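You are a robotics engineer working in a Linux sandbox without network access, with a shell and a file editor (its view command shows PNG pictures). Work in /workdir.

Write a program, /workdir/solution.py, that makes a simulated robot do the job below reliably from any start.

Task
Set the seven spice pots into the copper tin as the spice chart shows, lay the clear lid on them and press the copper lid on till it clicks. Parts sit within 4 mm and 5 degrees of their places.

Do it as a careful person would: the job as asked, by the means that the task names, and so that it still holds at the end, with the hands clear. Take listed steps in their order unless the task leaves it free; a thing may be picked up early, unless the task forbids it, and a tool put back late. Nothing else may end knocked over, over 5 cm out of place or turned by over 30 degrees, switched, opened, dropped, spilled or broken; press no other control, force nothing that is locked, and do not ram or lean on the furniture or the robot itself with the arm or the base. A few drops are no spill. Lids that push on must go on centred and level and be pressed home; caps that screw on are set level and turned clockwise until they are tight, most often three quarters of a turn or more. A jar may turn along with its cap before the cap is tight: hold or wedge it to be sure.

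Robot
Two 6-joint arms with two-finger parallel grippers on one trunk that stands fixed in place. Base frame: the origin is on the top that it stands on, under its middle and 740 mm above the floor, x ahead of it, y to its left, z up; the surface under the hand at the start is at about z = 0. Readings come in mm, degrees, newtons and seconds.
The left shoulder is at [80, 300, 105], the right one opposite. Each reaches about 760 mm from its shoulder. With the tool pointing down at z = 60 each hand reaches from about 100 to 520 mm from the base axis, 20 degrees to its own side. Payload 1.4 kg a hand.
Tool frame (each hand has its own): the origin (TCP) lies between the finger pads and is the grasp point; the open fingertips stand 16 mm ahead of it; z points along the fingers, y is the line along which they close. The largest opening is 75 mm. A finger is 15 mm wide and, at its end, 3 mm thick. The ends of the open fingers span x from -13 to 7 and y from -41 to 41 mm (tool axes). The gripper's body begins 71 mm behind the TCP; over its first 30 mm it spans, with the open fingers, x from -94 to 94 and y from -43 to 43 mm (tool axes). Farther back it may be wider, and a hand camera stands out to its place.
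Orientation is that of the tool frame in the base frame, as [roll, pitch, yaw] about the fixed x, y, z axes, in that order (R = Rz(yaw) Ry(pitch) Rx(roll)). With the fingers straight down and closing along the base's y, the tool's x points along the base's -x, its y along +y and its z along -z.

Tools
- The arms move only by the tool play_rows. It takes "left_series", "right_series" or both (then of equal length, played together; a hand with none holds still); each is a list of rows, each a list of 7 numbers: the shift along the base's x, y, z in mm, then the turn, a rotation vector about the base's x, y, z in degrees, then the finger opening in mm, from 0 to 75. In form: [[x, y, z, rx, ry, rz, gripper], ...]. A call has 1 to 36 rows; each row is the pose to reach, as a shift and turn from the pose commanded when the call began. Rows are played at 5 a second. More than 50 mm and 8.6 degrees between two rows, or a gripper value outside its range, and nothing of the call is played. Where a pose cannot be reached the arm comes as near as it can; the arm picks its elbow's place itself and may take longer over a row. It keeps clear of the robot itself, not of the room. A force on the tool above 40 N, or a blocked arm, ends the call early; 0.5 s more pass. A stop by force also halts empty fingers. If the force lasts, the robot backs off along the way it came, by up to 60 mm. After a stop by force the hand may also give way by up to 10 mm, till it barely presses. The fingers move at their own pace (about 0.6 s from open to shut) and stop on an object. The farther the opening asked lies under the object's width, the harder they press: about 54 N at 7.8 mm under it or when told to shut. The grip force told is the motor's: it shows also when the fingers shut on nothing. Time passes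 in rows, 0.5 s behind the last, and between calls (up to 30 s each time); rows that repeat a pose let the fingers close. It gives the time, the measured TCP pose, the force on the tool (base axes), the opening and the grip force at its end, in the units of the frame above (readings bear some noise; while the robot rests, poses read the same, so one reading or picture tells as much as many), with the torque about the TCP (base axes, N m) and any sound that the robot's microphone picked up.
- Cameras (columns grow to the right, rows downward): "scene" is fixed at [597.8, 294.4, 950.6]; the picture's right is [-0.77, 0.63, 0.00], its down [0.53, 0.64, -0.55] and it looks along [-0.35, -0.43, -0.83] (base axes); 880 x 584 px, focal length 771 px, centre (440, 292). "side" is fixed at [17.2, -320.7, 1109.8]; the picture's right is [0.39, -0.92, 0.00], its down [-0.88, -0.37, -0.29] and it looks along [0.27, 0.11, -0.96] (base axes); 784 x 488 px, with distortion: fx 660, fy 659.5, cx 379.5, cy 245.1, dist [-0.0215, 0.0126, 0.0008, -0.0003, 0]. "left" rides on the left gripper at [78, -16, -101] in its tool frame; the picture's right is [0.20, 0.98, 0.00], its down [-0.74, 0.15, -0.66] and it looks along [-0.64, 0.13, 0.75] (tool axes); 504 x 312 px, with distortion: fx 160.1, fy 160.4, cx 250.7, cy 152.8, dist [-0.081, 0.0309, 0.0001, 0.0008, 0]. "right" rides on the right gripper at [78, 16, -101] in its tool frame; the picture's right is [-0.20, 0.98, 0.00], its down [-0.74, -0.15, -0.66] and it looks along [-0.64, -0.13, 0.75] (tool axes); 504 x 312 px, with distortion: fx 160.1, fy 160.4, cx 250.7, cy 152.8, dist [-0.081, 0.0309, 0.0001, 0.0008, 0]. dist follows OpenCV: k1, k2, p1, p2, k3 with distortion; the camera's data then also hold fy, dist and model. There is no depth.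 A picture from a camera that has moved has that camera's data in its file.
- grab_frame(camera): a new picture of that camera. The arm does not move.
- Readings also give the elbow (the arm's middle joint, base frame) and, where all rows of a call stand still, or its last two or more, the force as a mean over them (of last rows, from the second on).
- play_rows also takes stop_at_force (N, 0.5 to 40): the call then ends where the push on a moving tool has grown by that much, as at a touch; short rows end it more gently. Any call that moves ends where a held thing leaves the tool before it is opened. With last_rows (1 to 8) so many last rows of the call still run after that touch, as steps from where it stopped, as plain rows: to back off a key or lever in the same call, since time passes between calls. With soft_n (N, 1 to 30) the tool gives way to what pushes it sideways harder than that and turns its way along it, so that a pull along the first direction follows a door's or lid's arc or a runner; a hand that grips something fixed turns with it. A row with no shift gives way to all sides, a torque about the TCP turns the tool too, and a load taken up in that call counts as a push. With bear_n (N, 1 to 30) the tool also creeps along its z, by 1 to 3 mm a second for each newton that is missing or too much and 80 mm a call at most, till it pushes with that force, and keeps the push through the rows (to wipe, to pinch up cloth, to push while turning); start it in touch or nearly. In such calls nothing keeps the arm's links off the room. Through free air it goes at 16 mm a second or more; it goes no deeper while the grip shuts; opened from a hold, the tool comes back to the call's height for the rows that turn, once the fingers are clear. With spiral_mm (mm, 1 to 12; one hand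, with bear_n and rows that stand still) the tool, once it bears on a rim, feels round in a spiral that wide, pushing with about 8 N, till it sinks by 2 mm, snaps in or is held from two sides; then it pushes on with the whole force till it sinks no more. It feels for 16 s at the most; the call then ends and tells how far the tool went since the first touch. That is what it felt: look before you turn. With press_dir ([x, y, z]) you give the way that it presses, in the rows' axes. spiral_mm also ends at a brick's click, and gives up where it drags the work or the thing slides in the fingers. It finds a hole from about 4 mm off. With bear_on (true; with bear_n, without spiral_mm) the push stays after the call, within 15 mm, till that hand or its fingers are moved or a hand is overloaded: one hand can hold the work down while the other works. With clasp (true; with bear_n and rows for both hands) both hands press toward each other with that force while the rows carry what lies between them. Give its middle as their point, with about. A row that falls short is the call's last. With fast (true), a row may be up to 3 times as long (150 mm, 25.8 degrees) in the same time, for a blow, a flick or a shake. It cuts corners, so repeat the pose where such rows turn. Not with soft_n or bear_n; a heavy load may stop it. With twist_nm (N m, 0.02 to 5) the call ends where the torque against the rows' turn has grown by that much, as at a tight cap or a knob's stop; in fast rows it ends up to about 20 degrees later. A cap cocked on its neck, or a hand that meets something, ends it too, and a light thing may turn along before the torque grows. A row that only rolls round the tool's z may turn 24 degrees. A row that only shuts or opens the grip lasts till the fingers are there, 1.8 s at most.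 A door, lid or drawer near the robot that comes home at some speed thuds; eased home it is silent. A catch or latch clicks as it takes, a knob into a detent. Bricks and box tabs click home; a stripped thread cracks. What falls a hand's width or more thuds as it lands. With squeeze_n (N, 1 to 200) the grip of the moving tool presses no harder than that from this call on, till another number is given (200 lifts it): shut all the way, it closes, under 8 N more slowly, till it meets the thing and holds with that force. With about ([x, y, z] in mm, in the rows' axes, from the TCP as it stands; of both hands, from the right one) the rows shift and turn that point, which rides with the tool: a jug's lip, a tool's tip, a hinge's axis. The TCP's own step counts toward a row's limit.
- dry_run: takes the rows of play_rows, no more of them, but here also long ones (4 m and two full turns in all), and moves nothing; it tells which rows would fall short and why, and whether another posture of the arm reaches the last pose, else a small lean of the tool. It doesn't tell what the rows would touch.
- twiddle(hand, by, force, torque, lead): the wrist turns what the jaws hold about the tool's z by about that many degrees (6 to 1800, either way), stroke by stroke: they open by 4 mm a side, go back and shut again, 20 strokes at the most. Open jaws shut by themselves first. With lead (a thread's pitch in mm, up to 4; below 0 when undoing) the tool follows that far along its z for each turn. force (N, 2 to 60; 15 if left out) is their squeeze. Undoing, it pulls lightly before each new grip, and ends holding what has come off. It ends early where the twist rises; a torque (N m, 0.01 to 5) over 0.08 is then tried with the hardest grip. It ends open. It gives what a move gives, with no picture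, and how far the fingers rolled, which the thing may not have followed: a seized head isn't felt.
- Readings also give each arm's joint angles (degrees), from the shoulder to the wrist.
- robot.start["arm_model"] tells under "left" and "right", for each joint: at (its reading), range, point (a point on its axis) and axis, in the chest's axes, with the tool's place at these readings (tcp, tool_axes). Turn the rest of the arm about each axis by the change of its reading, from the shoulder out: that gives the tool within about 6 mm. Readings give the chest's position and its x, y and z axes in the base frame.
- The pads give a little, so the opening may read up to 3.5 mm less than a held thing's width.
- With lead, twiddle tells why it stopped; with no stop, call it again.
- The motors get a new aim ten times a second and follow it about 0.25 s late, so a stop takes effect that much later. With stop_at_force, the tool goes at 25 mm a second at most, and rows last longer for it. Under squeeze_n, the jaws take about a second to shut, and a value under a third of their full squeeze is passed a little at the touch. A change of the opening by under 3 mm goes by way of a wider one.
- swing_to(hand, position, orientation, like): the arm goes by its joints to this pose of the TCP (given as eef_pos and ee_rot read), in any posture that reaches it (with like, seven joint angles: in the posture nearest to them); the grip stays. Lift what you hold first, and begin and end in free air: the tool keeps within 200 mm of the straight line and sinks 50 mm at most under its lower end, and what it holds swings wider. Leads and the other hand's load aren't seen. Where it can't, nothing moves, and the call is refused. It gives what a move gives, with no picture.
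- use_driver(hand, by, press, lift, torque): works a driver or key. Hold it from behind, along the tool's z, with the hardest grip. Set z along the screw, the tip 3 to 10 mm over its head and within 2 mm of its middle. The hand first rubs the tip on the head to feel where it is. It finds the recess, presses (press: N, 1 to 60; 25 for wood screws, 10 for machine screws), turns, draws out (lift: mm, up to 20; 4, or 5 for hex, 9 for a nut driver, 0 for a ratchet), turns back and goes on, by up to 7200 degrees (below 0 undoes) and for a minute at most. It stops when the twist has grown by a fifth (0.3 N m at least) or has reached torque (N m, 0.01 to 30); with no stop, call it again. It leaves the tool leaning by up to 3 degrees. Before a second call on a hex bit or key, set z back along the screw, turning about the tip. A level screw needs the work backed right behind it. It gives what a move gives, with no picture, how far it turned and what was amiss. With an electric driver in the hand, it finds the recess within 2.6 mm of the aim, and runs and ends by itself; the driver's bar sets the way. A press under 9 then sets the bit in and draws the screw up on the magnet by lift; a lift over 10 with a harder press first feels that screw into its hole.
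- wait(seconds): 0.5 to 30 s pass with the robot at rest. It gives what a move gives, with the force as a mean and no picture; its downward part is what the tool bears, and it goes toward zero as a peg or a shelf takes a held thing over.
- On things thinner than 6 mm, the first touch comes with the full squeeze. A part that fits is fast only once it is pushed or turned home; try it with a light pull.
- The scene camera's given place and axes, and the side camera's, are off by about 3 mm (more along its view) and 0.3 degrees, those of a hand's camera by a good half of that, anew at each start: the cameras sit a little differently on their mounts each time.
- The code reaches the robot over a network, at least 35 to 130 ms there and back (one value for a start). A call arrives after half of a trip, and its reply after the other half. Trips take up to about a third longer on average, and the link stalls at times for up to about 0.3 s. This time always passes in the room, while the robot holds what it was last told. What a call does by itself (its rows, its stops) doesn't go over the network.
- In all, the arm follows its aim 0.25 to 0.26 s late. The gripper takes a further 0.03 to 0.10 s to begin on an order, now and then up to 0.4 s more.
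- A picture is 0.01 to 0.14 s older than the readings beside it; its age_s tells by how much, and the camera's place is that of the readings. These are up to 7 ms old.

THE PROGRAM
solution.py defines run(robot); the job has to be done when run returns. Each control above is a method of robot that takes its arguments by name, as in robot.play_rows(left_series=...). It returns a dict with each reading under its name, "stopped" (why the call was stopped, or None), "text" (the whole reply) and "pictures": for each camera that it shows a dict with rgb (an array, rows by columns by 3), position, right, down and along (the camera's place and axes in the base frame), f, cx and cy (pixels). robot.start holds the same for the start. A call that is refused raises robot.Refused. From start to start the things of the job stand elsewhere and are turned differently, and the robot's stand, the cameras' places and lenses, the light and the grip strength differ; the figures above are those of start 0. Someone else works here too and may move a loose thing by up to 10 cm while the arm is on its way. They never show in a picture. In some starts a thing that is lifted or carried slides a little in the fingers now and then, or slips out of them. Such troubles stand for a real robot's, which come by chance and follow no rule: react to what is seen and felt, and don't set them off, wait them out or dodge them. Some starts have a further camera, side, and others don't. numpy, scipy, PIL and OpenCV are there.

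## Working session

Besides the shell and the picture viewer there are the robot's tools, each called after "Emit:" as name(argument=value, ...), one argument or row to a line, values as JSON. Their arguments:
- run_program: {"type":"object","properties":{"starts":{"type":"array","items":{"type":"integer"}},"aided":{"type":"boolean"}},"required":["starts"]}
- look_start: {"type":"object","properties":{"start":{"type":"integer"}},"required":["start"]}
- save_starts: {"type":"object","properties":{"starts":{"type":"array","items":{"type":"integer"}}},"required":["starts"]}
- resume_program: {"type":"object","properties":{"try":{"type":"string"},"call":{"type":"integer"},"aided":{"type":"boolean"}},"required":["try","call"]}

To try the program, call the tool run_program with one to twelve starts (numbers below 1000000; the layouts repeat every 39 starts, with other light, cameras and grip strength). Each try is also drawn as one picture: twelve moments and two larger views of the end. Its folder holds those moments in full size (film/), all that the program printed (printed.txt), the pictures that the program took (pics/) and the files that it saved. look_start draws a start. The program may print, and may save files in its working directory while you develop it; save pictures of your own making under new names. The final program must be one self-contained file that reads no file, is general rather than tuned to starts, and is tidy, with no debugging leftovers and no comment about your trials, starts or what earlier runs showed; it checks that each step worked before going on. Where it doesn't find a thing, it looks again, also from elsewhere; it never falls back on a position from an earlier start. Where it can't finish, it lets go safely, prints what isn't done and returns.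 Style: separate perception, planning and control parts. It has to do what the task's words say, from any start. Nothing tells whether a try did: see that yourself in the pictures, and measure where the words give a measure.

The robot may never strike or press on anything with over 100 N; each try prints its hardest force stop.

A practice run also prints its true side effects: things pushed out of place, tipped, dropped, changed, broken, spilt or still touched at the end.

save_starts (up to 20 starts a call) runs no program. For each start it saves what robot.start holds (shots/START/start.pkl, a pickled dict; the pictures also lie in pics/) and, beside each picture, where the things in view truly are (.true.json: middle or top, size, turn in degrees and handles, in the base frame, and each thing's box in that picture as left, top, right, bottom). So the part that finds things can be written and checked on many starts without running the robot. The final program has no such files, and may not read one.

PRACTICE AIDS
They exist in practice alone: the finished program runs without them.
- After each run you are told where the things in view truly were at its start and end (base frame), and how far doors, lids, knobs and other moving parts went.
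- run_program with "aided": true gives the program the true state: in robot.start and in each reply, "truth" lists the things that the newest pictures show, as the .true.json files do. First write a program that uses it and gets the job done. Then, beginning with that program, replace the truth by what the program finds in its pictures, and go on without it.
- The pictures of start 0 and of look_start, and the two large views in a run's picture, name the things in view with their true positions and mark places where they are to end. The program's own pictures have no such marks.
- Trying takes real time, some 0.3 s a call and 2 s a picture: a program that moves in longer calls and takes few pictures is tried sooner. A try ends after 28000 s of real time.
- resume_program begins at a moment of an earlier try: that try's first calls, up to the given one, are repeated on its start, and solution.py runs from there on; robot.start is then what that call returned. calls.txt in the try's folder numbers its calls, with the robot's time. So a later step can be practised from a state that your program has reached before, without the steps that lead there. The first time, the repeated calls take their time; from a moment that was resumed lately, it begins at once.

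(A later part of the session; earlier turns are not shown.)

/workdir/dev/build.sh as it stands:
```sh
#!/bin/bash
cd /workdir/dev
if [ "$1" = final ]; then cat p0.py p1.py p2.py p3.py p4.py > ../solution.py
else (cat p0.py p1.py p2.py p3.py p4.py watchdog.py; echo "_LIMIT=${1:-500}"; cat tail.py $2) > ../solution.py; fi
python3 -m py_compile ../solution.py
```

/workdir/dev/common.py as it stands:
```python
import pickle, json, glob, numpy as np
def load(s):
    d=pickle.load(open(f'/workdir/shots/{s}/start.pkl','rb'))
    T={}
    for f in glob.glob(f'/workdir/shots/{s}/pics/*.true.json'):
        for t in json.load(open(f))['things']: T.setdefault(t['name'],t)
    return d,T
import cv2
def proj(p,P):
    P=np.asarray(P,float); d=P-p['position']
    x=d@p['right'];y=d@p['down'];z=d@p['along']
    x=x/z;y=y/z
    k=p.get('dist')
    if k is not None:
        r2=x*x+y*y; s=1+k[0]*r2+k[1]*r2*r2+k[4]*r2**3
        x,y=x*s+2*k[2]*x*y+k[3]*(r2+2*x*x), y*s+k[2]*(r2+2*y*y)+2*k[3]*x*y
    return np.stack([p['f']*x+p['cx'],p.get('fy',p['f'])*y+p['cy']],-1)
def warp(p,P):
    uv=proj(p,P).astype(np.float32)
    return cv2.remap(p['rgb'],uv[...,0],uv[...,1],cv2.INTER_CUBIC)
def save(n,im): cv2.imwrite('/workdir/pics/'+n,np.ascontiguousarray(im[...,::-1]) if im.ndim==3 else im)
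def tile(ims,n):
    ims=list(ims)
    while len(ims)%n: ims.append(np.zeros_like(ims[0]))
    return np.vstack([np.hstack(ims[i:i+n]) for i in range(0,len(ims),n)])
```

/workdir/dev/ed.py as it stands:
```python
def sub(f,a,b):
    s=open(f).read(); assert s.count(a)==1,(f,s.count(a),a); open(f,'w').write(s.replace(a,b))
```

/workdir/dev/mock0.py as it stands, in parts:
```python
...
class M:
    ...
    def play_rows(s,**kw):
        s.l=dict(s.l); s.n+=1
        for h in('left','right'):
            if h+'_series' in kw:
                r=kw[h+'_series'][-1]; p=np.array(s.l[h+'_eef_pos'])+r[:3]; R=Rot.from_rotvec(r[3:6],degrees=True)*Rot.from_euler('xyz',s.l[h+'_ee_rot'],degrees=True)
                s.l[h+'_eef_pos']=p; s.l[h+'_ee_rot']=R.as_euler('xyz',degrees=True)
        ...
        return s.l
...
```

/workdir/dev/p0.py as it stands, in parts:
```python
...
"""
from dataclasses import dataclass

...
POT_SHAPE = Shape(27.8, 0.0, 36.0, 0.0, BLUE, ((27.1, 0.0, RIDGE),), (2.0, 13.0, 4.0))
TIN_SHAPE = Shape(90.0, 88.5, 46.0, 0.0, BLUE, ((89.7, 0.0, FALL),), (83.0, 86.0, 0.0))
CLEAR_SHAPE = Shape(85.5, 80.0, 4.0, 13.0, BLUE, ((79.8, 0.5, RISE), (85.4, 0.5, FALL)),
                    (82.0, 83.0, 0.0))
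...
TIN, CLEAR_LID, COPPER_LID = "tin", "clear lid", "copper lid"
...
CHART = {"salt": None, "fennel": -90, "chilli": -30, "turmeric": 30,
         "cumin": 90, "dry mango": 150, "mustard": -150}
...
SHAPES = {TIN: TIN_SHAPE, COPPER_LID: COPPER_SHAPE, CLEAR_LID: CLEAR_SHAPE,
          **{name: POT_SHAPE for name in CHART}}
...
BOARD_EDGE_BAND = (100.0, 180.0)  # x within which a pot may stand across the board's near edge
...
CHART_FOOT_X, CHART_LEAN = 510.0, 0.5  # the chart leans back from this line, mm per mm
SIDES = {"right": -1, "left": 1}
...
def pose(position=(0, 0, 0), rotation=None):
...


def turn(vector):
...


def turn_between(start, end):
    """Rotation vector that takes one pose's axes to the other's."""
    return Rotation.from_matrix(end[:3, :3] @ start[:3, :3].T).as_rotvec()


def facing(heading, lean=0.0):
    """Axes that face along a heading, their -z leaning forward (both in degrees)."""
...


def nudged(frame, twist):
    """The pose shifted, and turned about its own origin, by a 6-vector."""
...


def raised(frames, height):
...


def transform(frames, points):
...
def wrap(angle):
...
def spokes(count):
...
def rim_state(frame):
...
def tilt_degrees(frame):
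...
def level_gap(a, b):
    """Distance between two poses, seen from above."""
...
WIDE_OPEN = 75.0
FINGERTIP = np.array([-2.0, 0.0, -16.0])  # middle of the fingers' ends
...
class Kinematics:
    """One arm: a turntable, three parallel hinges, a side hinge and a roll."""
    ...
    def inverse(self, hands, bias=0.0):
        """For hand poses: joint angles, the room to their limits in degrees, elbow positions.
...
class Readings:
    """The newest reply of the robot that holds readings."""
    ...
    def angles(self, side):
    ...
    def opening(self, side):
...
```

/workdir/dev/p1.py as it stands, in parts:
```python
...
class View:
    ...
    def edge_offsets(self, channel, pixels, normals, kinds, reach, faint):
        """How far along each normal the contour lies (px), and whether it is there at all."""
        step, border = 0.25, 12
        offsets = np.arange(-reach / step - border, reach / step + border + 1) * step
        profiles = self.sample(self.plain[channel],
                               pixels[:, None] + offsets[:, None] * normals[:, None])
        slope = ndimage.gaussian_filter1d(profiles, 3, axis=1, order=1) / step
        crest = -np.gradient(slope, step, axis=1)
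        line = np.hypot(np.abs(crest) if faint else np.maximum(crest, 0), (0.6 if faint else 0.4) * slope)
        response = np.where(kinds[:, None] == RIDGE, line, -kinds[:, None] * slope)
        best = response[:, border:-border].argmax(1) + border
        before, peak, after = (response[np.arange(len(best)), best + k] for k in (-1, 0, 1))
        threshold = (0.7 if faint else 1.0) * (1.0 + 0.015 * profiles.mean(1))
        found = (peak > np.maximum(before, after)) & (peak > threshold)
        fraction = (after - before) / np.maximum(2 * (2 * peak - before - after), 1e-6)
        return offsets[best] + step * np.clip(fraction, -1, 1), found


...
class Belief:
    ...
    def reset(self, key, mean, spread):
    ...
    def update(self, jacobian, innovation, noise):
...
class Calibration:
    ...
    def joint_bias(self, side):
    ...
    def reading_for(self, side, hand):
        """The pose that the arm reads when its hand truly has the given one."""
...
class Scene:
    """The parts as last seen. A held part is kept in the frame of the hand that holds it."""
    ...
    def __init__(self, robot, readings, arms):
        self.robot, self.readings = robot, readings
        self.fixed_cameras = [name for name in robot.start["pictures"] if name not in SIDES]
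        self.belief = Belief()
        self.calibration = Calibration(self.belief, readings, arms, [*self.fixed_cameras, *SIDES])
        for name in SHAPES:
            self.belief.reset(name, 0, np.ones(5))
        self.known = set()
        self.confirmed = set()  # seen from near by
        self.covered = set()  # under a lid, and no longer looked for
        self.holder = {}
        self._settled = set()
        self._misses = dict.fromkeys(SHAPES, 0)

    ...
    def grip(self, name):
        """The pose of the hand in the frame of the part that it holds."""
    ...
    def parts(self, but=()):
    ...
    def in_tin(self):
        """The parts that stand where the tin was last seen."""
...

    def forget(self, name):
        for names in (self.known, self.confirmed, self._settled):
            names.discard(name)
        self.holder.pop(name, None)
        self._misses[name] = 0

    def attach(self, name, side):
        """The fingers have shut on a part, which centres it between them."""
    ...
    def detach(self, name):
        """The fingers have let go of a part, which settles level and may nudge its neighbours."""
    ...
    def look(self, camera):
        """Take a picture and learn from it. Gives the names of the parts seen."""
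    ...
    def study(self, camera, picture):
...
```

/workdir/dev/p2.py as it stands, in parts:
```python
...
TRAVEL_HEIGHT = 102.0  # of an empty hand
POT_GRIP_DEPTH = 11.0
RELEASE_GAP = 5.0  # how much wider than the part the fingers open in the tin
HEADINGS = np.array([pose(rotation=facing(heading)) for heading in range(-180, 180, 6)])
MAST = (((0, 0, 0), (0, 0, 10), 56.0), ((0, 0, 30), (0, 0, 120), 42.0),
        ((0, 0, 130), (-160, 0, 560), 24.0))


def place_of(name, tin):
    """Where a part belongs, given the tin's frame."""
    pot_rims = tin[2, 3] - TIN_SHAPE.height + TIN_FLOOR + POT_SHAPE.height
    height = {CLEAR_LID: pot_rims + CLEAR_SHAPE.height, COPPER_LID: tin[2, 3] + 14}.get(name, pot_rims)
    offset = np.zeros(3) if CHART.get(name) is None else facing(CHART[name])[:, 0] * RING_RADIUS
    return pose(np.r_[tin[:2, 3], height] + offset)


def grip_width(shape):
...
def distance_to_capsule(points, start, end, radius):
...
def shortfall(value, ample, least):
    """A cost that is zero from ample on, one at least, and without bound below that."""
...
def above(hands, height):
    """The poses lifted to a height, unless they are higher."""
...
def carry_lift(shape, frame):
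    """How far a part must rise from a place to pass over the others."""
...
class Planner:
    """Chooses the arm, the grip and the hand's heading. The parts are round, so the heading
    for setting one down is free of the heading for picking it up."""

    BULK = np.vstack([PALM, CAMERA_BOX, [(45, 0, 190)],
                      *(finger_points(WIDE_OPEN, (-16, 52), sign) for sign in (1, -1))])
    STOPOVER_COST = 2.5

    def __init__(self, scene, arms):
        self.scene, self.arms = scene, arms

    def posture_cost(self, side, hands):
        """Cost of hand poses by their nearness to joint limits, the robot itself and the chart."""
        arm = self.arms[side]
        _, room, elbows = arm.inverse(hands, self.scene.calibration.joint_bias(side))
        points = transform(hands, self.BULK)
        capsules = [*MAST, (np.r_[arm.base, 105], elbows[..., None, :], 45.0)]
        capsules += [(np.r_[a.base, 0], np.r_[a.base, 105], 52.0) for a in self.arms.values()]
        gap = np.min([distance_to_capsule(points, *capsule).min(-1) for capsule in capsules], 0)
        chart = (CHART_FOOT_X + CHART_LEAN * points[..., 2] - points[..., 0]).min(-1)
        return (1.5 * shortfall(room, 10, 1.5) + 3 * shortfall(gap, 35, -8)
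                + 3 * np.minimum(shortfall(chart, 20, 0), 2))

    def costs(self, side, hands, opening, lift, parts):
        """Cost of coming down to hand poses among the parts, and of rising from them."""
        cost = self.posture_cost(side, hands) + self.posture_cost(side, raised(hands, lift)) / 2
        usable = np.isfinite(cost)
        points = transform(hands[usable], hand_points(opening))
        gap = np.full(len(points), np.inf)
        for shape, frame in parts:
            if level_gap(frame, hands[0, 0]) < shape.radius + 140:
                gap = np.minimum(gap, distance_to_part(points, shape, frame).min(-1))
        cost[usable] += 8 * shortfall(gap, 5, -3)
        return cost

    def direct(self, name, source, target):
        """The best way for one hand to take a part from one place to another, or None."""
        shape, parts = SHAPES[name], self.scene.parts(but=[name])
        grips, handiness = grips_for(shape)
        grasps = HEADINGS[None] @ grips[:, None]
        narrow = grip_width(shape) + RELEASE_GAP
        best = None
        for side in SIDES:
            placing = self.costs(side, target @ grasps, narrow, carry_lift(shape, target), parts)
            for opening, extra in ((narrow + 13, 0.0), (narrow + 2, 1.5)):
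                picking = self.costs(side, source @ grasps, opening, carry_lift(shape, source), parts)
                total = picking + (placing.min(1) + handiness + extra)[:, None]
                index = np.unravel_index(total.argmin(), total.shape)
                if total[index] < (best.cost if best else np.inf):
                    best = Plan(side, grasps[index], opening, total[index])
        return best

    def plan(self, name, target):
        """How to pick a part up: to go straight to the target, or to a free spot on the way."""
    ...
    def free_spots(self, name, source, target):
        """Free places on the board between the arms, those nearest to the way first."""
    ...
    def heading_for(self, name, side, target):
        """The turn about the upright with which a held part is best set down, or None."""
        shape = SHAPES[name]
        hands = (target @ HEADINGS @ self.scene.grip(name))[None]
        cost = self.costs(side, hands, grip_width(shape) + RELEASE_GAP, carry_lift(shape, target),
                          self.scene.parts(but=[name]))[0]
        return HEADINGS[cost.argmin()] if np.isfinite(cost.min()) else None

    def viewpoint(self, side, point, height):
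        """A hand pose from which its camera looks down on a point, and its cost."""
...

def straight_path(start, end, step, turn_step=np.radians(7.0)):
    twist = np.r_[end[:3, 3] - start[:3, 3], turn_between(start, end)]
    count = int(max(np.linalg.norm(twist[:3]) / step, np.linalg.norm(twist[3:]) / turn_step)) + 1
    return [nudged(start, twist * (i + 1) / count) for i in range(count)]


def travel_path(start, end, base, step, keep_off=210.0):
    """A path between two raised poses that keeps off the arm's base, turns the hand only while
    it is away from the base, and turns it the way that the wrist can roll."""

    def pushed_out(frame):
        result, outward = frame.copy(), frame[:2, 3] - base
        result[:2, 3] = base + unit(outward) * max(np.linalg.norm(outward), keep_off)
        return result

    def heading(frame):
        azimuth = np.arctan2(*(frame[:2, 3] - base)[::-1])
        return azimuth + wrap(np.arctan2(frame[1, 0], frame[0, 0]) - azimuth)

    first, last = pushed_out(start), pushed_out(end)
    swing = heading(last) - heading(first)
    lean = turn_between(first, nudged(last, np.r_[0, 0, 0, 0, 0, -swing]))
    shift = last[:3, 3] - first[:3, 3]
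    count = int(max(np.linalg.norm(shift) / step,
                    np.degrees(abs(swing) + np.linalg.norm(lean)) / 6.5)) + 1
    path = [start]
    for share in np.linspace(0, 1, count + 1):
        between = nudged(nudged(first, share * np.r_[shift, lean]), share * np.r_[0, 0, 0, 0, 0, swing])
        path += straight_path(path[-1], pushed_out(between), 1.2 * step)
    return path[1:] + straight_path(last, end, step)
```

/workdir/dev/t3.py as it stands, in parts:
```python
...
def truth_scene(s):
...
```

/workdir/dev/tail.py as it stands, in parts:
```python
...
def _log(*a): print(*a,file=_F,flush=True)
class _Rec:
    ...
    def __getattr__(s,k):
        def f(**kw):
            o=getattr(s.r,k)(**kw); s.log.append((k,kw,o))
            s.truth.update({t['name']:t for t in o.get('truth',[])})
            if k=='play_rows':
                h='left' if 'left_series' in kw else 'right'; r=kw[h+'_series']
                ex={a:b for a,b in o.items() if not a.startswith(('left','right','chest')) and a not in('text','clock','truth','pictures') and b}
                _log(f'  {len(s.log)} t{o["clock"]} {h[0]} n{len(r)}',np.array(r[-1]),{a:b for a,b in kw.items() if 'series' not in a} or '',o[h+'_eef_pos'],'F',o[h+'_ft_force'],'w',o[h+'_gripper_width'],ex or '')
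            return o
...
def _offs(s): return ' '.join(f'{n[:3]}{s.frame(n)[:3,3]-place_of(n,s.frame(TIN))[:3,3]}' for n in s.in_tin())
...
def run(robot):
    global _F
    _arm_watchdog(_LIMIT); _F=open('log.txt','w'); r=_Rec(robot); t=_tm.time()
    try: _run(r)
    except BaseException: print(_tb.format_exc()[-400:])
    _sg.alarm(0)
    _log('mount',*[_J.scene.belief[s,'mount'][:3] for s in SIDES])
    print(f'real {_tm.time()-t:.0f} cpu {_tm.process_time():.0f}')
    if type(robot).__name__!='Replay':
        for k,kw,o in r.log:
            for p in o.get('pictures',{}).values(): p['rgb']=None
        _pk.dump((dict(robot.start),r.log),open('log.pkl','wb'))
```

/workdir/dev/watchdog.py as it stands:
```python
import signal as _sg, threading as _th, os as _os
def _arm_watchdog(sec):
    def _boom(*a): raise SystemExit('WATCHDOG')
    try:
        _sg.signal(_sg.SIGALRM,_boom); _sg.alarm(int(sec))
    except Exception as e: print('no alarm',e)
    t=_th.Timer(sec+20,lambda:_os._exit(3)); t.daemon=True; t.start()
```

```bash
cd /workdir/dev; cat > x.py <<'E'
from ed import sub
sub('p2.py','''MAST = (((0, 0, 0), (0, 0, 10), 56.0), ((0, 0, 30), (0, 0, 120), 42.0),
        ((0, 0, 130), (-160, 0, 560), 24.0))
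''','''LID_SEAT = 18.0  # height of the shut lid's top rim over the tin's

# The hand as balls (x, y, z, radius) and the camera mast as capsules (end, end, radius).
HAND_BALLS = np.array([(12, 40, 69, 36), (12, -40, 69, 36), (66, 40, 69, 36), (66, -40, 69, 36),
                       (0, 38, -14, 13), (0, -38, -14, 13), (-92, 0, 118, 22), (45, 0, 190, 50)])
MAST = (((0, 0, -5), (0, 0, 10), 48.0), ((0, 0, 0), (0, 0, 120), 28.0),
        ((0, 0, 130), (-160, 0, 560), 20.0))
''')
sub('p2.py',"""    height = {CLEAR_LID: pot_rims + CLEAR_SHAPE.height, COPPER_LID: tin[2, 3] + 14}.get(name, pot_rims)
""","""    lid_rims = {CLEAR_LID: pot_rims + CLEAR_SHAPE.height, COPPER_LID: tin[2, 3] + LID_SEAT}
    height = lid_rims.get(name, pot_rims)
""")
s=open('p2.py').read(); a=s.index('    BULK = '); b=s.index('    def costs(')
s=s[:a]+'''    STOPOVER_COST = 2.5

    def __init__(self, scene, arms):
        self.scene, self.arms = scene, arms
        self._unreachable = {side: [] for side in SIDES}

    def rule_out(self, side, hand):
        """Keep later plans away from a pose that the arm cannot take."""
        self._unreachable[side].append(hand)

    def left_bound(self):
        """The y up to which there is surely room before the wall on the left."""
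        ys = [self.scene.frame(name)[1, 3] for name in self.scene.known]
        beyond_tin = self.scene.frame(TIN)[1, 3] + 430 if TIN in self.scene.known else 0
        return max(395, beyond_tin, max(ys, default=0) + 110)

    def parking(self, side):
        y = min(420, self.left_bound() - 125) if side == "left" else -420
        offset = y - self.arms[side].base[1]
        return pose([270, y, 185], facing(np.degrees(np.arctan2(offset, 190)), 14))

    def posture_cost(self, side, hands):
        """Cost of hand poses by their nearness to joint limits, the robot itself and the room."""
        arm, other = self.arms[side], next(s for s in SIDES if s != side)
        _, room, elbows = arm.inverse(hands, self.scene.calibration.joint_bias(side))
        balls, radii = transform(hands, HAND_BALLS[:, :3]), HAND_BALLS[:, 3]
        parked = transform(self.parking(other), np.array([(0, 0, 60), (45, 0, 190)]))
        capsules = [*MAST, (np.r_[arm.base, 100], elbows[..., None, :], 41.0), (*parked, 85.0)]
        capsules += [(np.r_[a.base, 0], np.r_[a.base, 91], 62.0) for a in self.arms.values()]
        body = (np.min([distance_to_capsule(balls, *c) for c in capsules], 0) - radii).min(-1)
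        chart = (CHART_FOOT_X + CHART_LEAN * balls[..., 2] - balls[..., 0] - radii).min(-1)
        wall = self.left_bound() - np.maximum((balls[..., 1] + radii).max(-1), elbows[..., 1] + 55)
        cost = (1.5 * shortfall(room, 10, 1.5) + 5 * shortfall(body, 25, -8)
                + 2 * shortfall(wall, 30, 5) + 3 * np.minimum(shortfall(chart, 12, -10), 2))
        for failed in self._unreachable[side]:
            moved = np.linalg.norm(balls - transform(failed, HAND_BALLS[:, :3]), axis=-1).max(-1)
            cost += 4 * shortfall(moved, 60, 18)
        return cost

'''+s[b:]
a=s.index('def straight_path'); b=s.index('def travel_path')
s=s[:a].rstrip()+'''

    def aim(self, name):
        """A part's place in the tin; for a pot, shifted a little toward the middle of its gap."""
        place = place_of(name, self.scene.frame(TIN))
        if name not in CHART:
            return place
        shifts = np.vstack([spokes(12)[:, :2] * radius for radius in (0.0, 0.5, 1.0, 1.5)])
        cost = 0.5 * (shifts ** 2).sum(1)
        for other in {TIN, *self.scene.in_tin()} - {name}:
            apart = np.linalg.norm(place[:2, 3] + shifts - self.scene.frame(other)[:2, 3], axis=1)
            gap = TIN_SHAPE.hole - apart if other == TIN else apart - POT_SHAPE.radius
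            cost += np.clip(2.5 + POT_SHAPE.radius - gap, 0, 6) ** 2
        place[:2, 3] += shifts[cost.argmin()]
        return place

    def drop_risk(self, name, points):
        """How likely a pot would be to tip over if it fell at these points (x, y)."""
        risk = 0.2 * (np.abs(points[..., 0] - np.mean(BOARD_EDGE_BAND)) < 25)
        for shape, frame in self.scene.parts(but=[name]):
            apart = np.linalg.norm(points - frame[:2, 3], axis=-1)
            over = apart < shape.radius + POT_SHAPE.radius
            if shape is TIN_SHAPE:
                over &= apart > shape.hole - POT_SHAPE.radius
            risk = np.maximum(risk, over * (0.3 if shape is CLEAR_SHAPE else 1.0))
        return risk

    def route(self, side, start, end, load=None):
        """A path between two raised poses by way of the best of many corners.

        It keeps a carried pot off the other parts as far as it can, and turns the hand where
        there is room, the way that the wrist can roll.
        """
        base, ends = self.arms[side].base, np.array([start[:3, 3], end[:3, 3]])
        corners = np.array([ends.mean(0)] + [
            (x, y, ends[:, 2].max()) for x in range(115, 450, 30)
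            for y in np.linspace(ends[:, 1].min() - 110, ends[:, 1].max() + 110, 15)])[:, None]
        shares = np.linspace(0, 1, 17)[:, None]
        tracks = np.concatenate([ends[0] + shares * (corners - ends[0]),
                                 corners + shares[1:] * (ends[1] - corners)], 1)
        lengths = np.linalg.norm(np.diff(tracks, axis=1, prepend=tracks[:, :1]), axis=-1)
        risk = self.drop_risk(load, tracks[..., :2]) if load in CHART else 0 * lengths
        radial = np.linalg.norm(tracks[..., :2] - base, axis=-1)
        progress = np.cumsum((lengths + 1e-6) * np.where((risk > 0.5) | (radial < 170), 0.05, 1), 1)
        progress /= progress[:, -1:]
        progress[:, 0] = 0
        hands = turning_poses(tracks, progress, start, end, base)
        posture = np.minimum(self.posture_cost(side, hands), 40)
        if load:
            posture += np.minimum(shortfall(radial - SHAPES[load].radius, 90, 55), 40)
        best = ((lengths * (1 + 10 * risk + posture)).sum(1) + 10 * posture.max(1)).argmin()
        whole_turn = np.linalg.norm(turn_between(hands[best, :-1], hands[best, 1:]), axis=-1)
        rows = np.r_[0, np.cumsum(np.maximum(lengths[best, 1:] / 38, whole_turn / TURN_STEP) + 1e-6)]
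        marks = np.linspace(0, rows[-1], int(rows[-1]) + 2)[1:]
        points = np.stack([np.interp(marks, rows, axis) for axis in tracks[best].T], -1)
        return list(turning_poses(points, np.interp(marks, rows, progress[best]), start, end, base))


def turning_poses(points, shares, start, end, base):
    """Poses at the points whose axes have gone these shares of the way from start to end."""

    def heading(frame):
        azimuth = np.arctan2(*(frame[:2, 3] - base)[::-1])
        return azimuth + wrap(np.arctan2(frame[1, 0], frame[0, 0]) - azimuth)

    swing = np.array([0, 0, heading(end) - heading(start)])
    lean = turn_between(start, nudged(end, np.r_[0, 0, 0, -swing]))
    flat = shares.reshape(-1, 1)
    poses = np.tile(np.eye(4), (len(flat), 1, 1))
    poses[:, :3, :3] = turn(flat * swing) @ turn(flat * lean) @ start[:3, :3]
    poses[:, :3, 3] = points.reshape(-1, 3)
    return poses.reshape(shares.shape + (4, 4))


def straight_path(start, end, step):
    twist = twist_between(start, end)
    count = int(max(np.linalg.norm(twist[:3]) / step, np.linalg.norm(twist[3:]) / TURN_STEP)) + 1
    return [nudged(start, twist * (i + 1) / count) for i in range(count)]


'''
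open('p2.py','w').write(s)
sub('p2.py','POT_GRIP_DEPTH = 11.0\n','TURN_STEP = np.radians(7.5)  # per row\nPOT_GRIP_DEPTH = 11.0\n')
sub('p0.py','''    return Rotation.from_matrix(end[:3, :3] @ start[:3, :3].T).as_rotvec()
''','''    change = end[..., :3, :3] @ np.swapaxes(start[..., :3, :3], -1, -2)
    return Rotation.from_matrix(change).as_rotvec()


def twist_between(start, end):
    return np.r_[end[:3, 3] - start[:3, 3], turn_between(start, end)]
''')
sub('p1.py','''    def forget(self, name):
''','''    def forget(self, name):
        if name in self.known:
            self.last_seen[name] = self.frame(name)[:3, 3]
''')
sub('p1.py','''        self.holder = {}
''','''        self.holder = {}
        self.last_seen = {}
''')
E
python3 x.py
cat > p3.py <<'E'
# ======================================================================================
# Control
# ======================================================================================


class Setback(Exception):
    """A step did not work out; it may be tried again after a new look."""


class Arm:
    """Moves one hand to true poses."""

    ROWS_PER_CALL = 20  # keeps a call's turn well under half a circle

    def __init__(self, robot, side, scene, planner):
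        self.robot, self.side, self.planner = robot, side, planner
        self.readings, self.calibration = scene.readings, scene.calibration
        self.opening = WIDE_OPEN
        self.heard = ""

    def hand(self):
        return self.calibration.hand(self.side)

    def width(self):
        return self.readings.opening(self.side)

    def _series(self, twists):
        return {self.side + "_series": [
            [*map(float, twist[:3]), *map(float, np.degrees(twist[3:])), float(self.opening)]
            for twist in twists]}

    def play(self, twists, **options):
        """Play rows. Gives whether they ran to their end."""
        self.readings.reply = self.robot.play_rows(**self._series(twists), **options)
        self.heard += str(self.readings.reply.get("heard", ""))
        return not self.readings.reply["stopped"]

    def _follow(self, path, **options):
        origin = self.readings.hand(self.side)
        for stretch in np.array_split(np.array(path), -(-len(path) // self.ROWS_PER_CALL)):
            twists = [twist_between(origin, waypoint) for waypoint in stretch]
            if not self.play(twists + twists[-1:], **options):
                return False
            origin = stretch[-1]
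        return True

    def can_reach(self, target):
        origin = self.readings.hand(self.side)
        path = straight_path(origin, self.calibration.reading_for(self.side, target), 20)
        reply = self.robot.dry_run(**self._series([twist_between(origin, p) for p in path]))
        return "fall short" not in reply["text"]

    def move(self, target, step=12.0, **options):
        """Go straight to a pose."""
        reading = self.calibration.reading_for(self.side, target)
        return self._follow(straight_path(self.readings.hand(self.side), reading, step), **options)

    def travel(self, target, load=None):
        """Go from one raised pose to another."""
        reading = self.calibration.reading_for(self.side, target)
        path = self.planner.route(self.side, self.readings.hand(self.side), reading, load)
        return self._follow(path) and np.linalg.norm(self.hand()[:3, 3] - target[:3, 3]) < 15

    def align(self, target, point, tolerance, tries=3):
        """Correct the pose till a point that rides with the hand is right. Gives what is left."""
        for attempt in range(tries + 1):
            hand = self.hand()
            error = transform(target, point[None])[0] - transform(hand, point[None])[0]
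            if attempt == tries or (np.linalg.norm(error[:2]) < tolerance and abs(error[2]) < 2.2):
                return np.linalg.norm(error)
            self.move(nudged(hand, 0.85 * twist_between(hand, target)))

    def bear_down(self, force, rows=6, **options):
        self.play(np.zeros((rows, 6)), bear_n=force, press_dir=[0, 0, -1], **options)

    def set_opening(self, opening):
        self.opening = min(opening, WIDE_OPEN)
        if not self.play(np.zeros((2, 6))):
            self.play(np.zeros((2, 6)))


E
cat > p4.py <<'E'
# ======================================================================================
# The steps of the job
# ======================================================================================


class Job:
    ATTEMPTS = 8
    GUARD_FORCE = 16.0
    TOLERANCE = 3.3  # seen from above; leaves room for the error of the measurement

    # Where the hands look for the parts: (x, y toward the arm's own side).
    LOOKOUTS = ((300, 130), (170, 60), (400, 60), (330, 380))
    MORE_LOOKOUTS = ((170, 450), (300, 0), (420, 200), (200, 230), (420, 480), (290, 580),
                     (130, 140), (220, -100), (420, -100))

    def __init__(self, robot):
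        self.robot = robot
        kinematics = {side: Kinematics(robot.start, side) for side in SIDES}
        self.scene = Scene(robot, Readings(robot.start), kinematics)
        self.planner = Planner(self.scene, kinematics)
        self.arms = {side: Arm(robot, side, self.scene, self.planner) for side in SIDES}
        self.parked = set()
        self.to_do = [*CHART, CLEAR_LID, COPPER_LID]

    def carry_out(self):
        self.survey()
        for name in list(self.to_do):
            if name == CLEAR_LID:
                self.check_pots()
            if name not in CHART:
                self.scene.covered = set(self.scene.in_tin()) - set(self.to_do)
            self.put_in_place(name)
            self.to_do.remove(name)

    # ---- taking turns

    def use(self, side):
        """Clear the other arm out of the way and give this one."""
        for other in SIDES:
            if other != side:
                self.park(other)
        self.parked.discard(side)
        return self.arms[side]

    def park(self, side):
        if side not in self.parked:
            self.go_empty(self.arms[side], self.planner.parking(side))
            self.parked.add(side)

    @staticmethod
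    def go_empty(arm, target):
        if arm.hand()[2, 3] < TRAVEL_HEIGHT - 8:
            arm.move(above(arm.hand(), TRAVEL_HEIGHT))
        return arm.travel(target)

    # ---- finding things

    def sees(self, name, side):
        return name in self.scene.look(side) or name in self.scene.look(side)

    def look_at(self, point, side=None, height=135.0):
        views = {s: self.planner.viewpoint(s, point, height) for s in ([side] if side else SIDES)}
        side = min(views, key=lambda s: views[s][1] + (s in self.parked))
        hand, cost = views[side]
        if cost < 4:
            arm = self.use(side)
            if arm.hand()[2, 3] > TRAVEL_HEIGHT - 8:
                arm.opening = WIDE_OPEN
            self.go_empty(arm, hand)
            self.scene.look(side)

    def survey(self):
        """Find all parts, and see them from near by, which also calibrates both arms."""
        scene = self.scene
        for camera in scene.fixed_cameras:
            scene.study(camera, self.robot.start["pictures"][camera])
        for side, sign in SIDES.items():
            for x, y in self.LOOKOUTS:
                self.look_at((x, min(y * sign, self.planner.left_bound() - 150)), side)
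        for name in SHAPES:
            if name in scene.known - scene.confirmed:
                self.look_at(scene.frame(name)[:3, 3])
        self.find(*SHAPES)

    def find(self, *names):
        """Look around till the places of these parts are known, first where they last were."""
        scene = self.scene

        def wanted():
            return [name for name in names if name not in scene.known]

        sides = sorted(SIDES, key=lambda side: side in self.parked)
        stations = [(scene.last_seen[name], None, 125) for name in wanted() if name in scene.last_seen]
        stations += [((x, y * SIDES[side]), side, height)
                     for points, height in ((self.LOOKOUTS, 125), (self.MORE_LOOKOUTS, 110))
                     for side in sides for x, y in points]
        for count, station in enumerate(stations):
            if wanted():
                self.look_at(*station)
            for camera in scene.fixed_cameras:
                if wanted() and count % 3 == 0:
                    scene.look(camera)
        if wanted():
            raise Setback("not found: " + ", ".join(wanted()))

    # ---- checking

    def is_in_place(self, name):
        if not self.scene.known >= {name, TIN}:
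            return False
        if name == COPPER_LID and not any(self.clicked(arm) for arm in self.arms.values()):
            return False
        frame, place = self.scene.frame(name), place_of(name, self.scene.frame(TIN))
        tolerance = self.TOLERANCE if name in CHART else 5.0  # the tin's wall centres a lid
        return (level_gap(frame, place) < tolerance and abs(frame[2, 3] - place[2, 3]) < 3
                and tilt_degrees(frame) < (4 if name in CHART else 1.8))

    @staticmethod
    def clicked(arm):
        return "snap" in arm.heard or "click" in arm.heard

    def check_pots(self):
        """Look over the filled tin, and reset any pot that a later one has pushed aside."""
        for _ in range(3):
            self.look_at(self.scene.frame(TIN)[:3, 3], height=110)
            self.find(TIN, *CHART)
            astray = [name for name in CHART if not self.is_in_place(name)]
            if not astray:
                return
            for name in astray:
                self.put_in_place(name)

    # ---- moving one part

    def put_in_place(self, name):
        trouble = "it does not sit right"
        for _ in range(self.ATTEMPTS):
            self.find(name, TIN)
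            if self.is_in_place(name):
                return
            try:
                plan = self.pick_up(name)
                self.set_down(name, plan.stopover)
            except Setback as setback:
                trouble = str(setback)
                print(f"{name}: {trouble}")
                self.put_aside()
        if not self.is_in_place(name):
            raise Setback(f"{name}: {trouble}")

    def approach(self, name):
        """Bring a hand over a part and see that it still stands there. Gives the plan."""
        scene = self.scene
        for _ in range(8):
            self.find(name, TIN)
            expected = scene.frame(name)
            plan = self.planner.plan(name, self.planner.aim(name))
            if plan is None:
                self.look_at(expected[:3, 3])
                break
            arm = self.use(plan.side)
            if arm.hand()[2, 3] < TRAVEL_HEIGHT - 8:
                arm.move(above(arm.hand(), TRAVEL_HEIGHT))
            arm.opening = plan.opening
            arm.travel(above(expected @ raised(plan.grasp, 30), TRAVEL_HEIGHT))
            if not self.sees(name, plan.side):
                scene.forget(name)
                continue
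            found = scene.frame(name)
            if level_gap(expected, found) < 10 and tilt_degrees(np.linalg.inv(expected) @ found) < 5:
                if arm.can_reach(found @ plan.grasp):
                    return plan
                self.planner.rule_out(plan.side, found @ plan.grasp)
        raise Setback("found no way to get a hand to it")

    def pick_up(self, name):
        scene, shape = self.scene, SHAPES[name]
        plan = self.approach(name)
        arm, poised = self.arms[plan.side], raised(plan.grasp, 22)
        arm.move(scene.frame(name) @ poised)
        if not self.sees(name, plan.side) or level_gap(arm.hand(), scene.frame(name) @ poised) > 10:
            raise Setback("it is no longer under the hand")
        arm.align(scene.frame(name) @ poised, FINGERTIP, 2.0)
        grasp = scene.frame(name) @ plan.grasp
        if (not arm.move(grasp, 5, stop_at_force=self.GUARD_FORCE)
                or arm.align(grasp, FINGERTIP, 1.2) > 4):
            self.planner.rule_out(plan.side, grasp)
            arm.move(raised(arm.hand(), 30))
            raise Setback("the fingers did not get down to it")
        arm.set_opening(0)
        if abs(arm.width() - grip_width(shape) + 1.5) > 4:
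            arm.set_opening(plan.opening)
            scene.forget(name)
            raise Setback("the fingers did not shut on it")
        lift = carry_lift(shape, scene.frame(name))
        scene.attach(name, plan.side)
        arm.move(raised(arm.hand(), lift), 10)
        self.watch_load(name)
        return plan

    def watch_load(self, name):
        """See that a part is still held, and how. Gives the names of the parts seen."""
        arm = self.arms[self.scene.holder[name]]
        if arm.width() < grip_width(SHAPES[name]) - 8:
            self.scene.forget(name)
            arm.move(above(raised(arm.hand(), 5), TRAVEL_HEIGHT))
            arm.set_opening(WIDE_OPEN)
            raise Setback("it slipped out of the fingers")
        return self.scene.look(arm.side)

    def set_down(self, name, spot=None):
        """Set a held part on a spot, or else in its place in the tin, and let go."""
        scene, shape = self.scene, SHAPES[name]
        arm = self.arms[scene.holder[name]]

        def target():
            return self.planner.aim(name) if spot is None else spot

        def hand_at(height):
            return raised(target() @ heading @ scene.grip(name), height)

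        stages = {CLEAR_LID: (12, 3), COPPER_LID: (15,)}.get(name, (48, 39, 20, 4))
        for _ in range(6):
            expected = target()
            heading = self.planner.heading_for(name, arm.side, expected)
            if heading is None:
                raise Setback("this grip does not reach its place")
            arm.travel(hand_at(carry_lift(shape, expected)), name)
            if TIN not in self.watch_load(name) and spot is None:
                self.find_tin_again(name)
            if level_gap(expected, target()) > 8:
                continue
            if not arm.can_reach(hand_at(0)):
                self.planner.rule_out(arm.side, hand_at(0))
                continue
            if self.lower(name, hand_at, stages if spot is None else (5,)):
                if name != COPPER_LID or spot is not None:
                    arm.move(hand_at(-1), 3, stop_at_force=self.GUARD_FORCE)
                    return self.let_go(name)
                if self.press_home(arm, hand_at):
                    return self.let_go(name)
            arm.move(raised(arm.hand(), carry_lift(shape, scene.frame(name))), 8)
            self.watch_load(name)
        raise Setback("it does not go into its place")

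    def lower(self, name, hand_at, stages):
        """Bring a held part down through these heights, with a look and a correction at each."""
        arm = self.arms[self.scene.holder[name]]
        for height in stages:
            unhindered = arm.move(hand_at(height), 5, stop_at_force=self.GUARD_FORCE)
            self.watch_load(name)
            on_course = TIN in self.scene.known and level_gap(arm.hand(), hand_at(height)) < 8
            if not (unhindered and on_course):
                return False
            foot = np.linalg.inv(self.scene.grip(name)) @ [0, 0, -SHAPES[name].height, 1]
            arm.align(hand_at(height), foot[:3], 1.0)
        return True

    def press_home(self, arm, hand_at):
        """Seat the copper lid over the tin's rim and press. Gives whether it clicked."""
        arm.heard = ""
        arm.move(hand_at(-1), 2, stop_at_force=8)
        on_rim = arm.hand()[2, 3] > hand_at(4.5)[2, 3]
        arm.bear_down(28, **({"spiral_mm": 4} if on_rim else {}))
        if not self.clicked(arm) and arm.hand()[2, 3] < hand_at(1)[2, 3]:
            arm.move(raised(arm.hand(), -6), 1, stop_at_force=10)
        arm.bear_down(2)
        return self.clicked(arm)

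    def find_tin_again(self, name):
        """The tin did not show under a held part: unless that hides it, look for it."""
        scene = self.scene
        self.watch_load(name)
        for camera in (scene.holder[name], *scene.fixed_cameras):
            if TIN not in scene.known:
                scene.look(camera)
        if TIN not in scene.known:
            raise Setback("the tin is not where it was")

    def let_go(self, name):
        arm = self.arms[self.scene.holder[name]]
        self.scene.detach(name)
        arm.set_opening(grip_width(SHAPES[name]) + RELEASE_GAP * (1 if name in CHART else 3))
        arm.move(raised(arm.hand(), 22), 5)
        arm.opening = WIDE_OPEN
        arm.move(above(raised(arm.hand(), 20), TRAVEL_HEIGHT))
        self.sees(name, arm.side)

    def put_aside(self):
        """Set whatever is held down on a free spot, or failing that on what lies under it."""
        scene = self.scene
        for name, side in list(scene.holder.items()):
            arm, here = self.arms[side], scene.frame(name)
            spots = [spot for spot in self.planner.free_spots(name, here, here)[:12]
                     if self.planner.heading_for(name, side, spot) is not None]
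            for spot in spots[:3]:
                if name in scene.holder:
                    with suppress(Setback):
                        self.set_down(name, spot)
            if name in scene.holder:
                depth = scene.frame(name)[2, 3] - SHAPES[name].height
                arm.move(raised(arm.hand(), -depth), 4, stop_at_force=8)
                self.let_go(name)

    def withdraw(self):
        self.put_aside()
        for side in SIDES:
            self.park(side)


def run(robot):
    job = Job(robot)
    try:
        job.carry_out()
    except (Setback, robot.Refused) as trouble:
        print(f"Stopped, {trouble}. Not done: {', '.join(job.to_do)}.")
    finally:
        job.withdraw()
E
python3 - <<'E'
from ed import sub
sub('p0.py','from dataclasses','from contextlib import suppress\nfrom dataclasses')
sub('tail.py',"ex={a:b for a,b in o.items() if not a.startswith(('left','right','chest')) and a not in('text','clock','truth','pictures') and b}","ex=[l.split(';')[0][:110] for l in o['text'].split('\\n') if not l.startswith(('left_','right_','chest','clock','stops so')) and 'allow a turn' not in l]")
sub('tail.py',"            return o\n        return f","            if k=='dry_run' and 'short' in o['text']: _log('DRY',len(s.log),o['text'][:150])\n            return o\n        return f")
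sub('tail.py',"{a:b for a,b in kw.items() if 'series' not in a} or ''","*[f'{a[:4]}{b}' for a,b in kw.items() if 'series' not in a and a!='press_dir']")
sub('tail.py',"    _log('mount'","    _log('END',_offs(_J.scene))\n    _log('mount'")
E
./build.sh 900; export OMP_NUM_THREADS=1; (timeout 250 python3 t3.py 0 > o1.txt & timeout 250 python3 t3.py 1 >o2.txt; wait); cat o1.txt o2.txt | grep -E "NONE|>>|/[4-9]\.|/[1-9][0-9]\." | python3 -c "
import sys,re
for l in sys.stdin: print(l.split(':')[0],[m for m in re.findall(r'\w+ (?:NONE|[lr]-?\d+/[\d.]+>*)',l) if 'NONE' in m or '>' in m or float(m.split('/')[1])>4])"; wc -l o1.txt o2.txt
```

```text
0 ['mus r10/6.9']
2 ['mus r10/4.7']
4 ['mus l-36/5.8>>']
6 ['mus r-12/8.2>>', 'mus r10/4.8']
32 ['tur l-24/4.5>>']
3 ['mus r-24/10.8>>']
5 ['mus r0/3.9>>']
11 ['mus r-24/6.7>>']
19 ['mus r10/4.8']
21 ['mus r10/4.9']
23 ['cum l-36/4.6>>', 'mus r-12/7.7>>', 'mus r10/4.8']
27 ['tur l28/4.8']
33 ['mus l28/5.0']
37 ['mus r0/7.2']
  20 o1.txt
  19 o2.txt
  39 total
```

```bash
cd /workdir/dev; cat > t9.py <<'E'
from t3 import *
from common import save,tile
ims=[]
for s in (12,13,0,5):
    sc,pl=truth_scene(s); im=np.full((280,560,3),255,np.uint8); px=lambda p:(int((500-p[1])/2),int((560-p[0])/2))
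    for n in SHAPES: cv2.circle(im,px(sc.belief[n]),int(SHAPES[n].radius/2),(0,0,0))
    o=''
    for k,n in enumerate([*CHART,CLEAR_LID,COPPER_LID]):
        tg=pl.aim(n); p=pl.plan(n,tg); t2=tg if p.stopover is None else p.stopover; f=sc.frame(n); sc.grip=lambda n:p.grasp
        h=pl.heading_for(n,p.side,t2); t=time.time()
        a=raised(f@p.grasp,carry_lift(SHAPES[n],f)); path=[a]+pl.route(p.side,a,raised(t2@h@p.grasp,carry_lift(SHAPES[n],t2)),n)
        tw=np.array([twist_between(u,v) for u,v in zip(path,path[1:])]); o+=f' {len(path)}:{np.linalg.norm(tw[:,:3],axis=1).max():.0f}/{np.degrees(np.linalg.norm(tw[:,3:],axis=1).max()):.1f}/{pl.posture_cost(p.side,np.array(path)).max():.1f}'
        col=[(128,128,128),(0,180,0),(255,0,0),(230,180,0),(120,60,0),(255,0,255),(0,0,0),(0,200,255),(0,0,255)][k]
        for u,v in zip(path,path[1:]): cv2.line(im,px(u[:3,3]),px(v[:3,3]),col,1); cv2.circle(im,px(v[:3,3]),2,col,-1)
        sc.belief.reset(n,rim_state(tg),np.ones(5))
    print(s,o,round(time.time()-t,2)); ims.append(im)
save('a5.png',tile(ims,2))
E
OMP_NUM_THREADS=1 timeout 200 python3 t9.py
```

```text
12  9:36/7.1/0.0 9:36/1.2/1.0 12:36/7.1/0.0 5:38/2.4/0.1 27:37/7.4/0.0 22:36/7.2/0.0 7:33/6.6/0.0 18:22/7.4/0.0 26:13/7.2/0.0 0.04
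13  8:38/1.0/0.0 11:38/3.4/1.0 7:30/6.6/0.0 12:37/3.1/0.7 27:37/7.3/0.0 5:36/7.1/0.0 7:33/6.6/0.0 18:23/7.4/0.0 26:12/7.2/0.0 0.04
0  26:31/7.5/0.0 20:37/7.4/0.0 10:36/5.7/0.0 15:34/7.1/0.0 9:35/3.9/0.1 9:38/7.5/0.0 28:9/7.4/0.1 10:37/2.7/0.0 26:13/7.2/0.0 0.04
5  26:31/7.5/0.0 14:35/7.0/0.0 9:34/6.6/0.0 12:36/7.0/0.0 11:33/7.0/0.0 7:32/1.4/0.0 12:37/7.5/0.0 14:29/6.9/0.0 26:12/7.2/0.0 0.09
```

View /workdir/pics/a5.png

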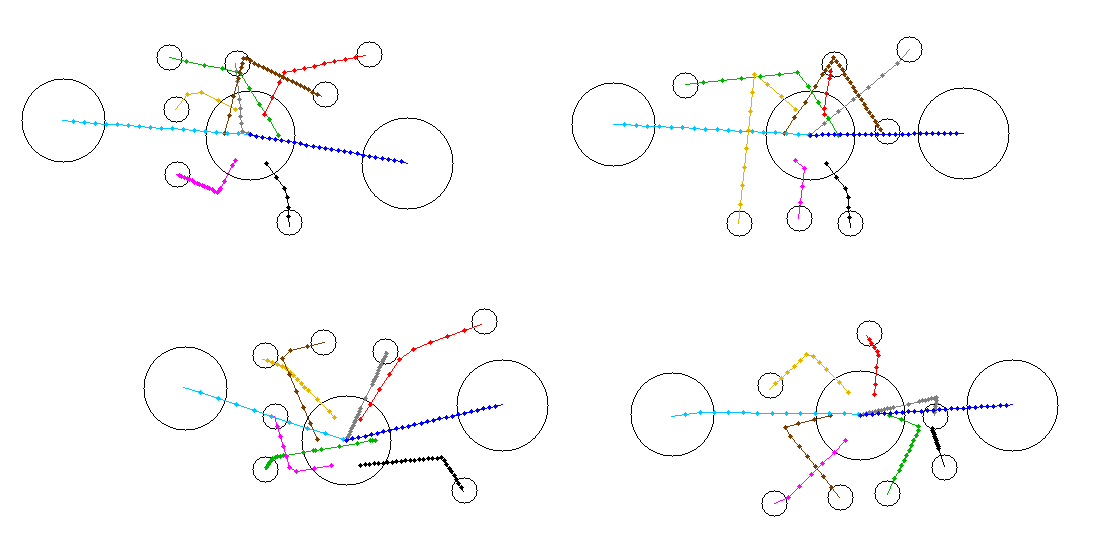

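```bash
cd /workdir/dev; python3 - <<'E'
from ed import sub
sub('p2.py',"""                          self.scene.parts(but=[name]))[0]
""","""                          self.scene.parts(but=[name]))[0]
        roll = self.arms[side].inverse(hands[0])[0][:, 5] - self.scene.readings.angles(side)[5]
        cost += 0.15 * np.abs(roll)
""")
E
cat > ev.py <<'E'
# summary of a batch from logs
import sys,glob,re,pickle,numpy as np
np.set_printoptions(precision=1,suppress=True,linewidth=200)
B={'salt':None,'fennel':-90,'chilli':-30,'turmeric':30,'cumin':90,'dry mango':150,'mustard':-150}
for d in sorted(glob.glob(f'/workdir/runs/{int(sys.argv[1]):03d}_*')):
    try: start,log=pickle.load(open(d+'/log.pkl','rb'))
    except Exception: print(d,'no log'); continue
    T={}
    for k,kw,o in log: T.update({t['name']:t for t in o.get('truth',[])})
    o=d.split('_')[-1]
    if T:
        c=np.array(T['copper spice tin']['centre'])
        e=[np.linalg.norm(T[n+' pot']['centre'][:2]-c[:2]-(0 if b is None else 58.2*np.array([np.cos(np.radians(b)),np.sin(np.radians(b))]))) for n,b in B.items()]
        o+=f' err {np.array(e)}'
    print(o); last=''
    for l in open(d+'/log.txt'):
        m=re.match(r'  (\d+) ',l)
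        if m: last=m[1]
        if l.startswith(('SETB','DRY','PLAN none')) or 'via' in l: print('   ',last,l.strip()[:130])
        elif 'LOST' in l: print('   ',last,re.search(r'LOST \{.*?\}',l)[0])
        elif l.rstrip().endswith(("']",'"]')) and 'stop8' not in l and 'held thing' not in l: print('   ',last,l[l.index(' F '):].strip()[:150])
E
./build.sh 1100
```

```text
(no output)
```

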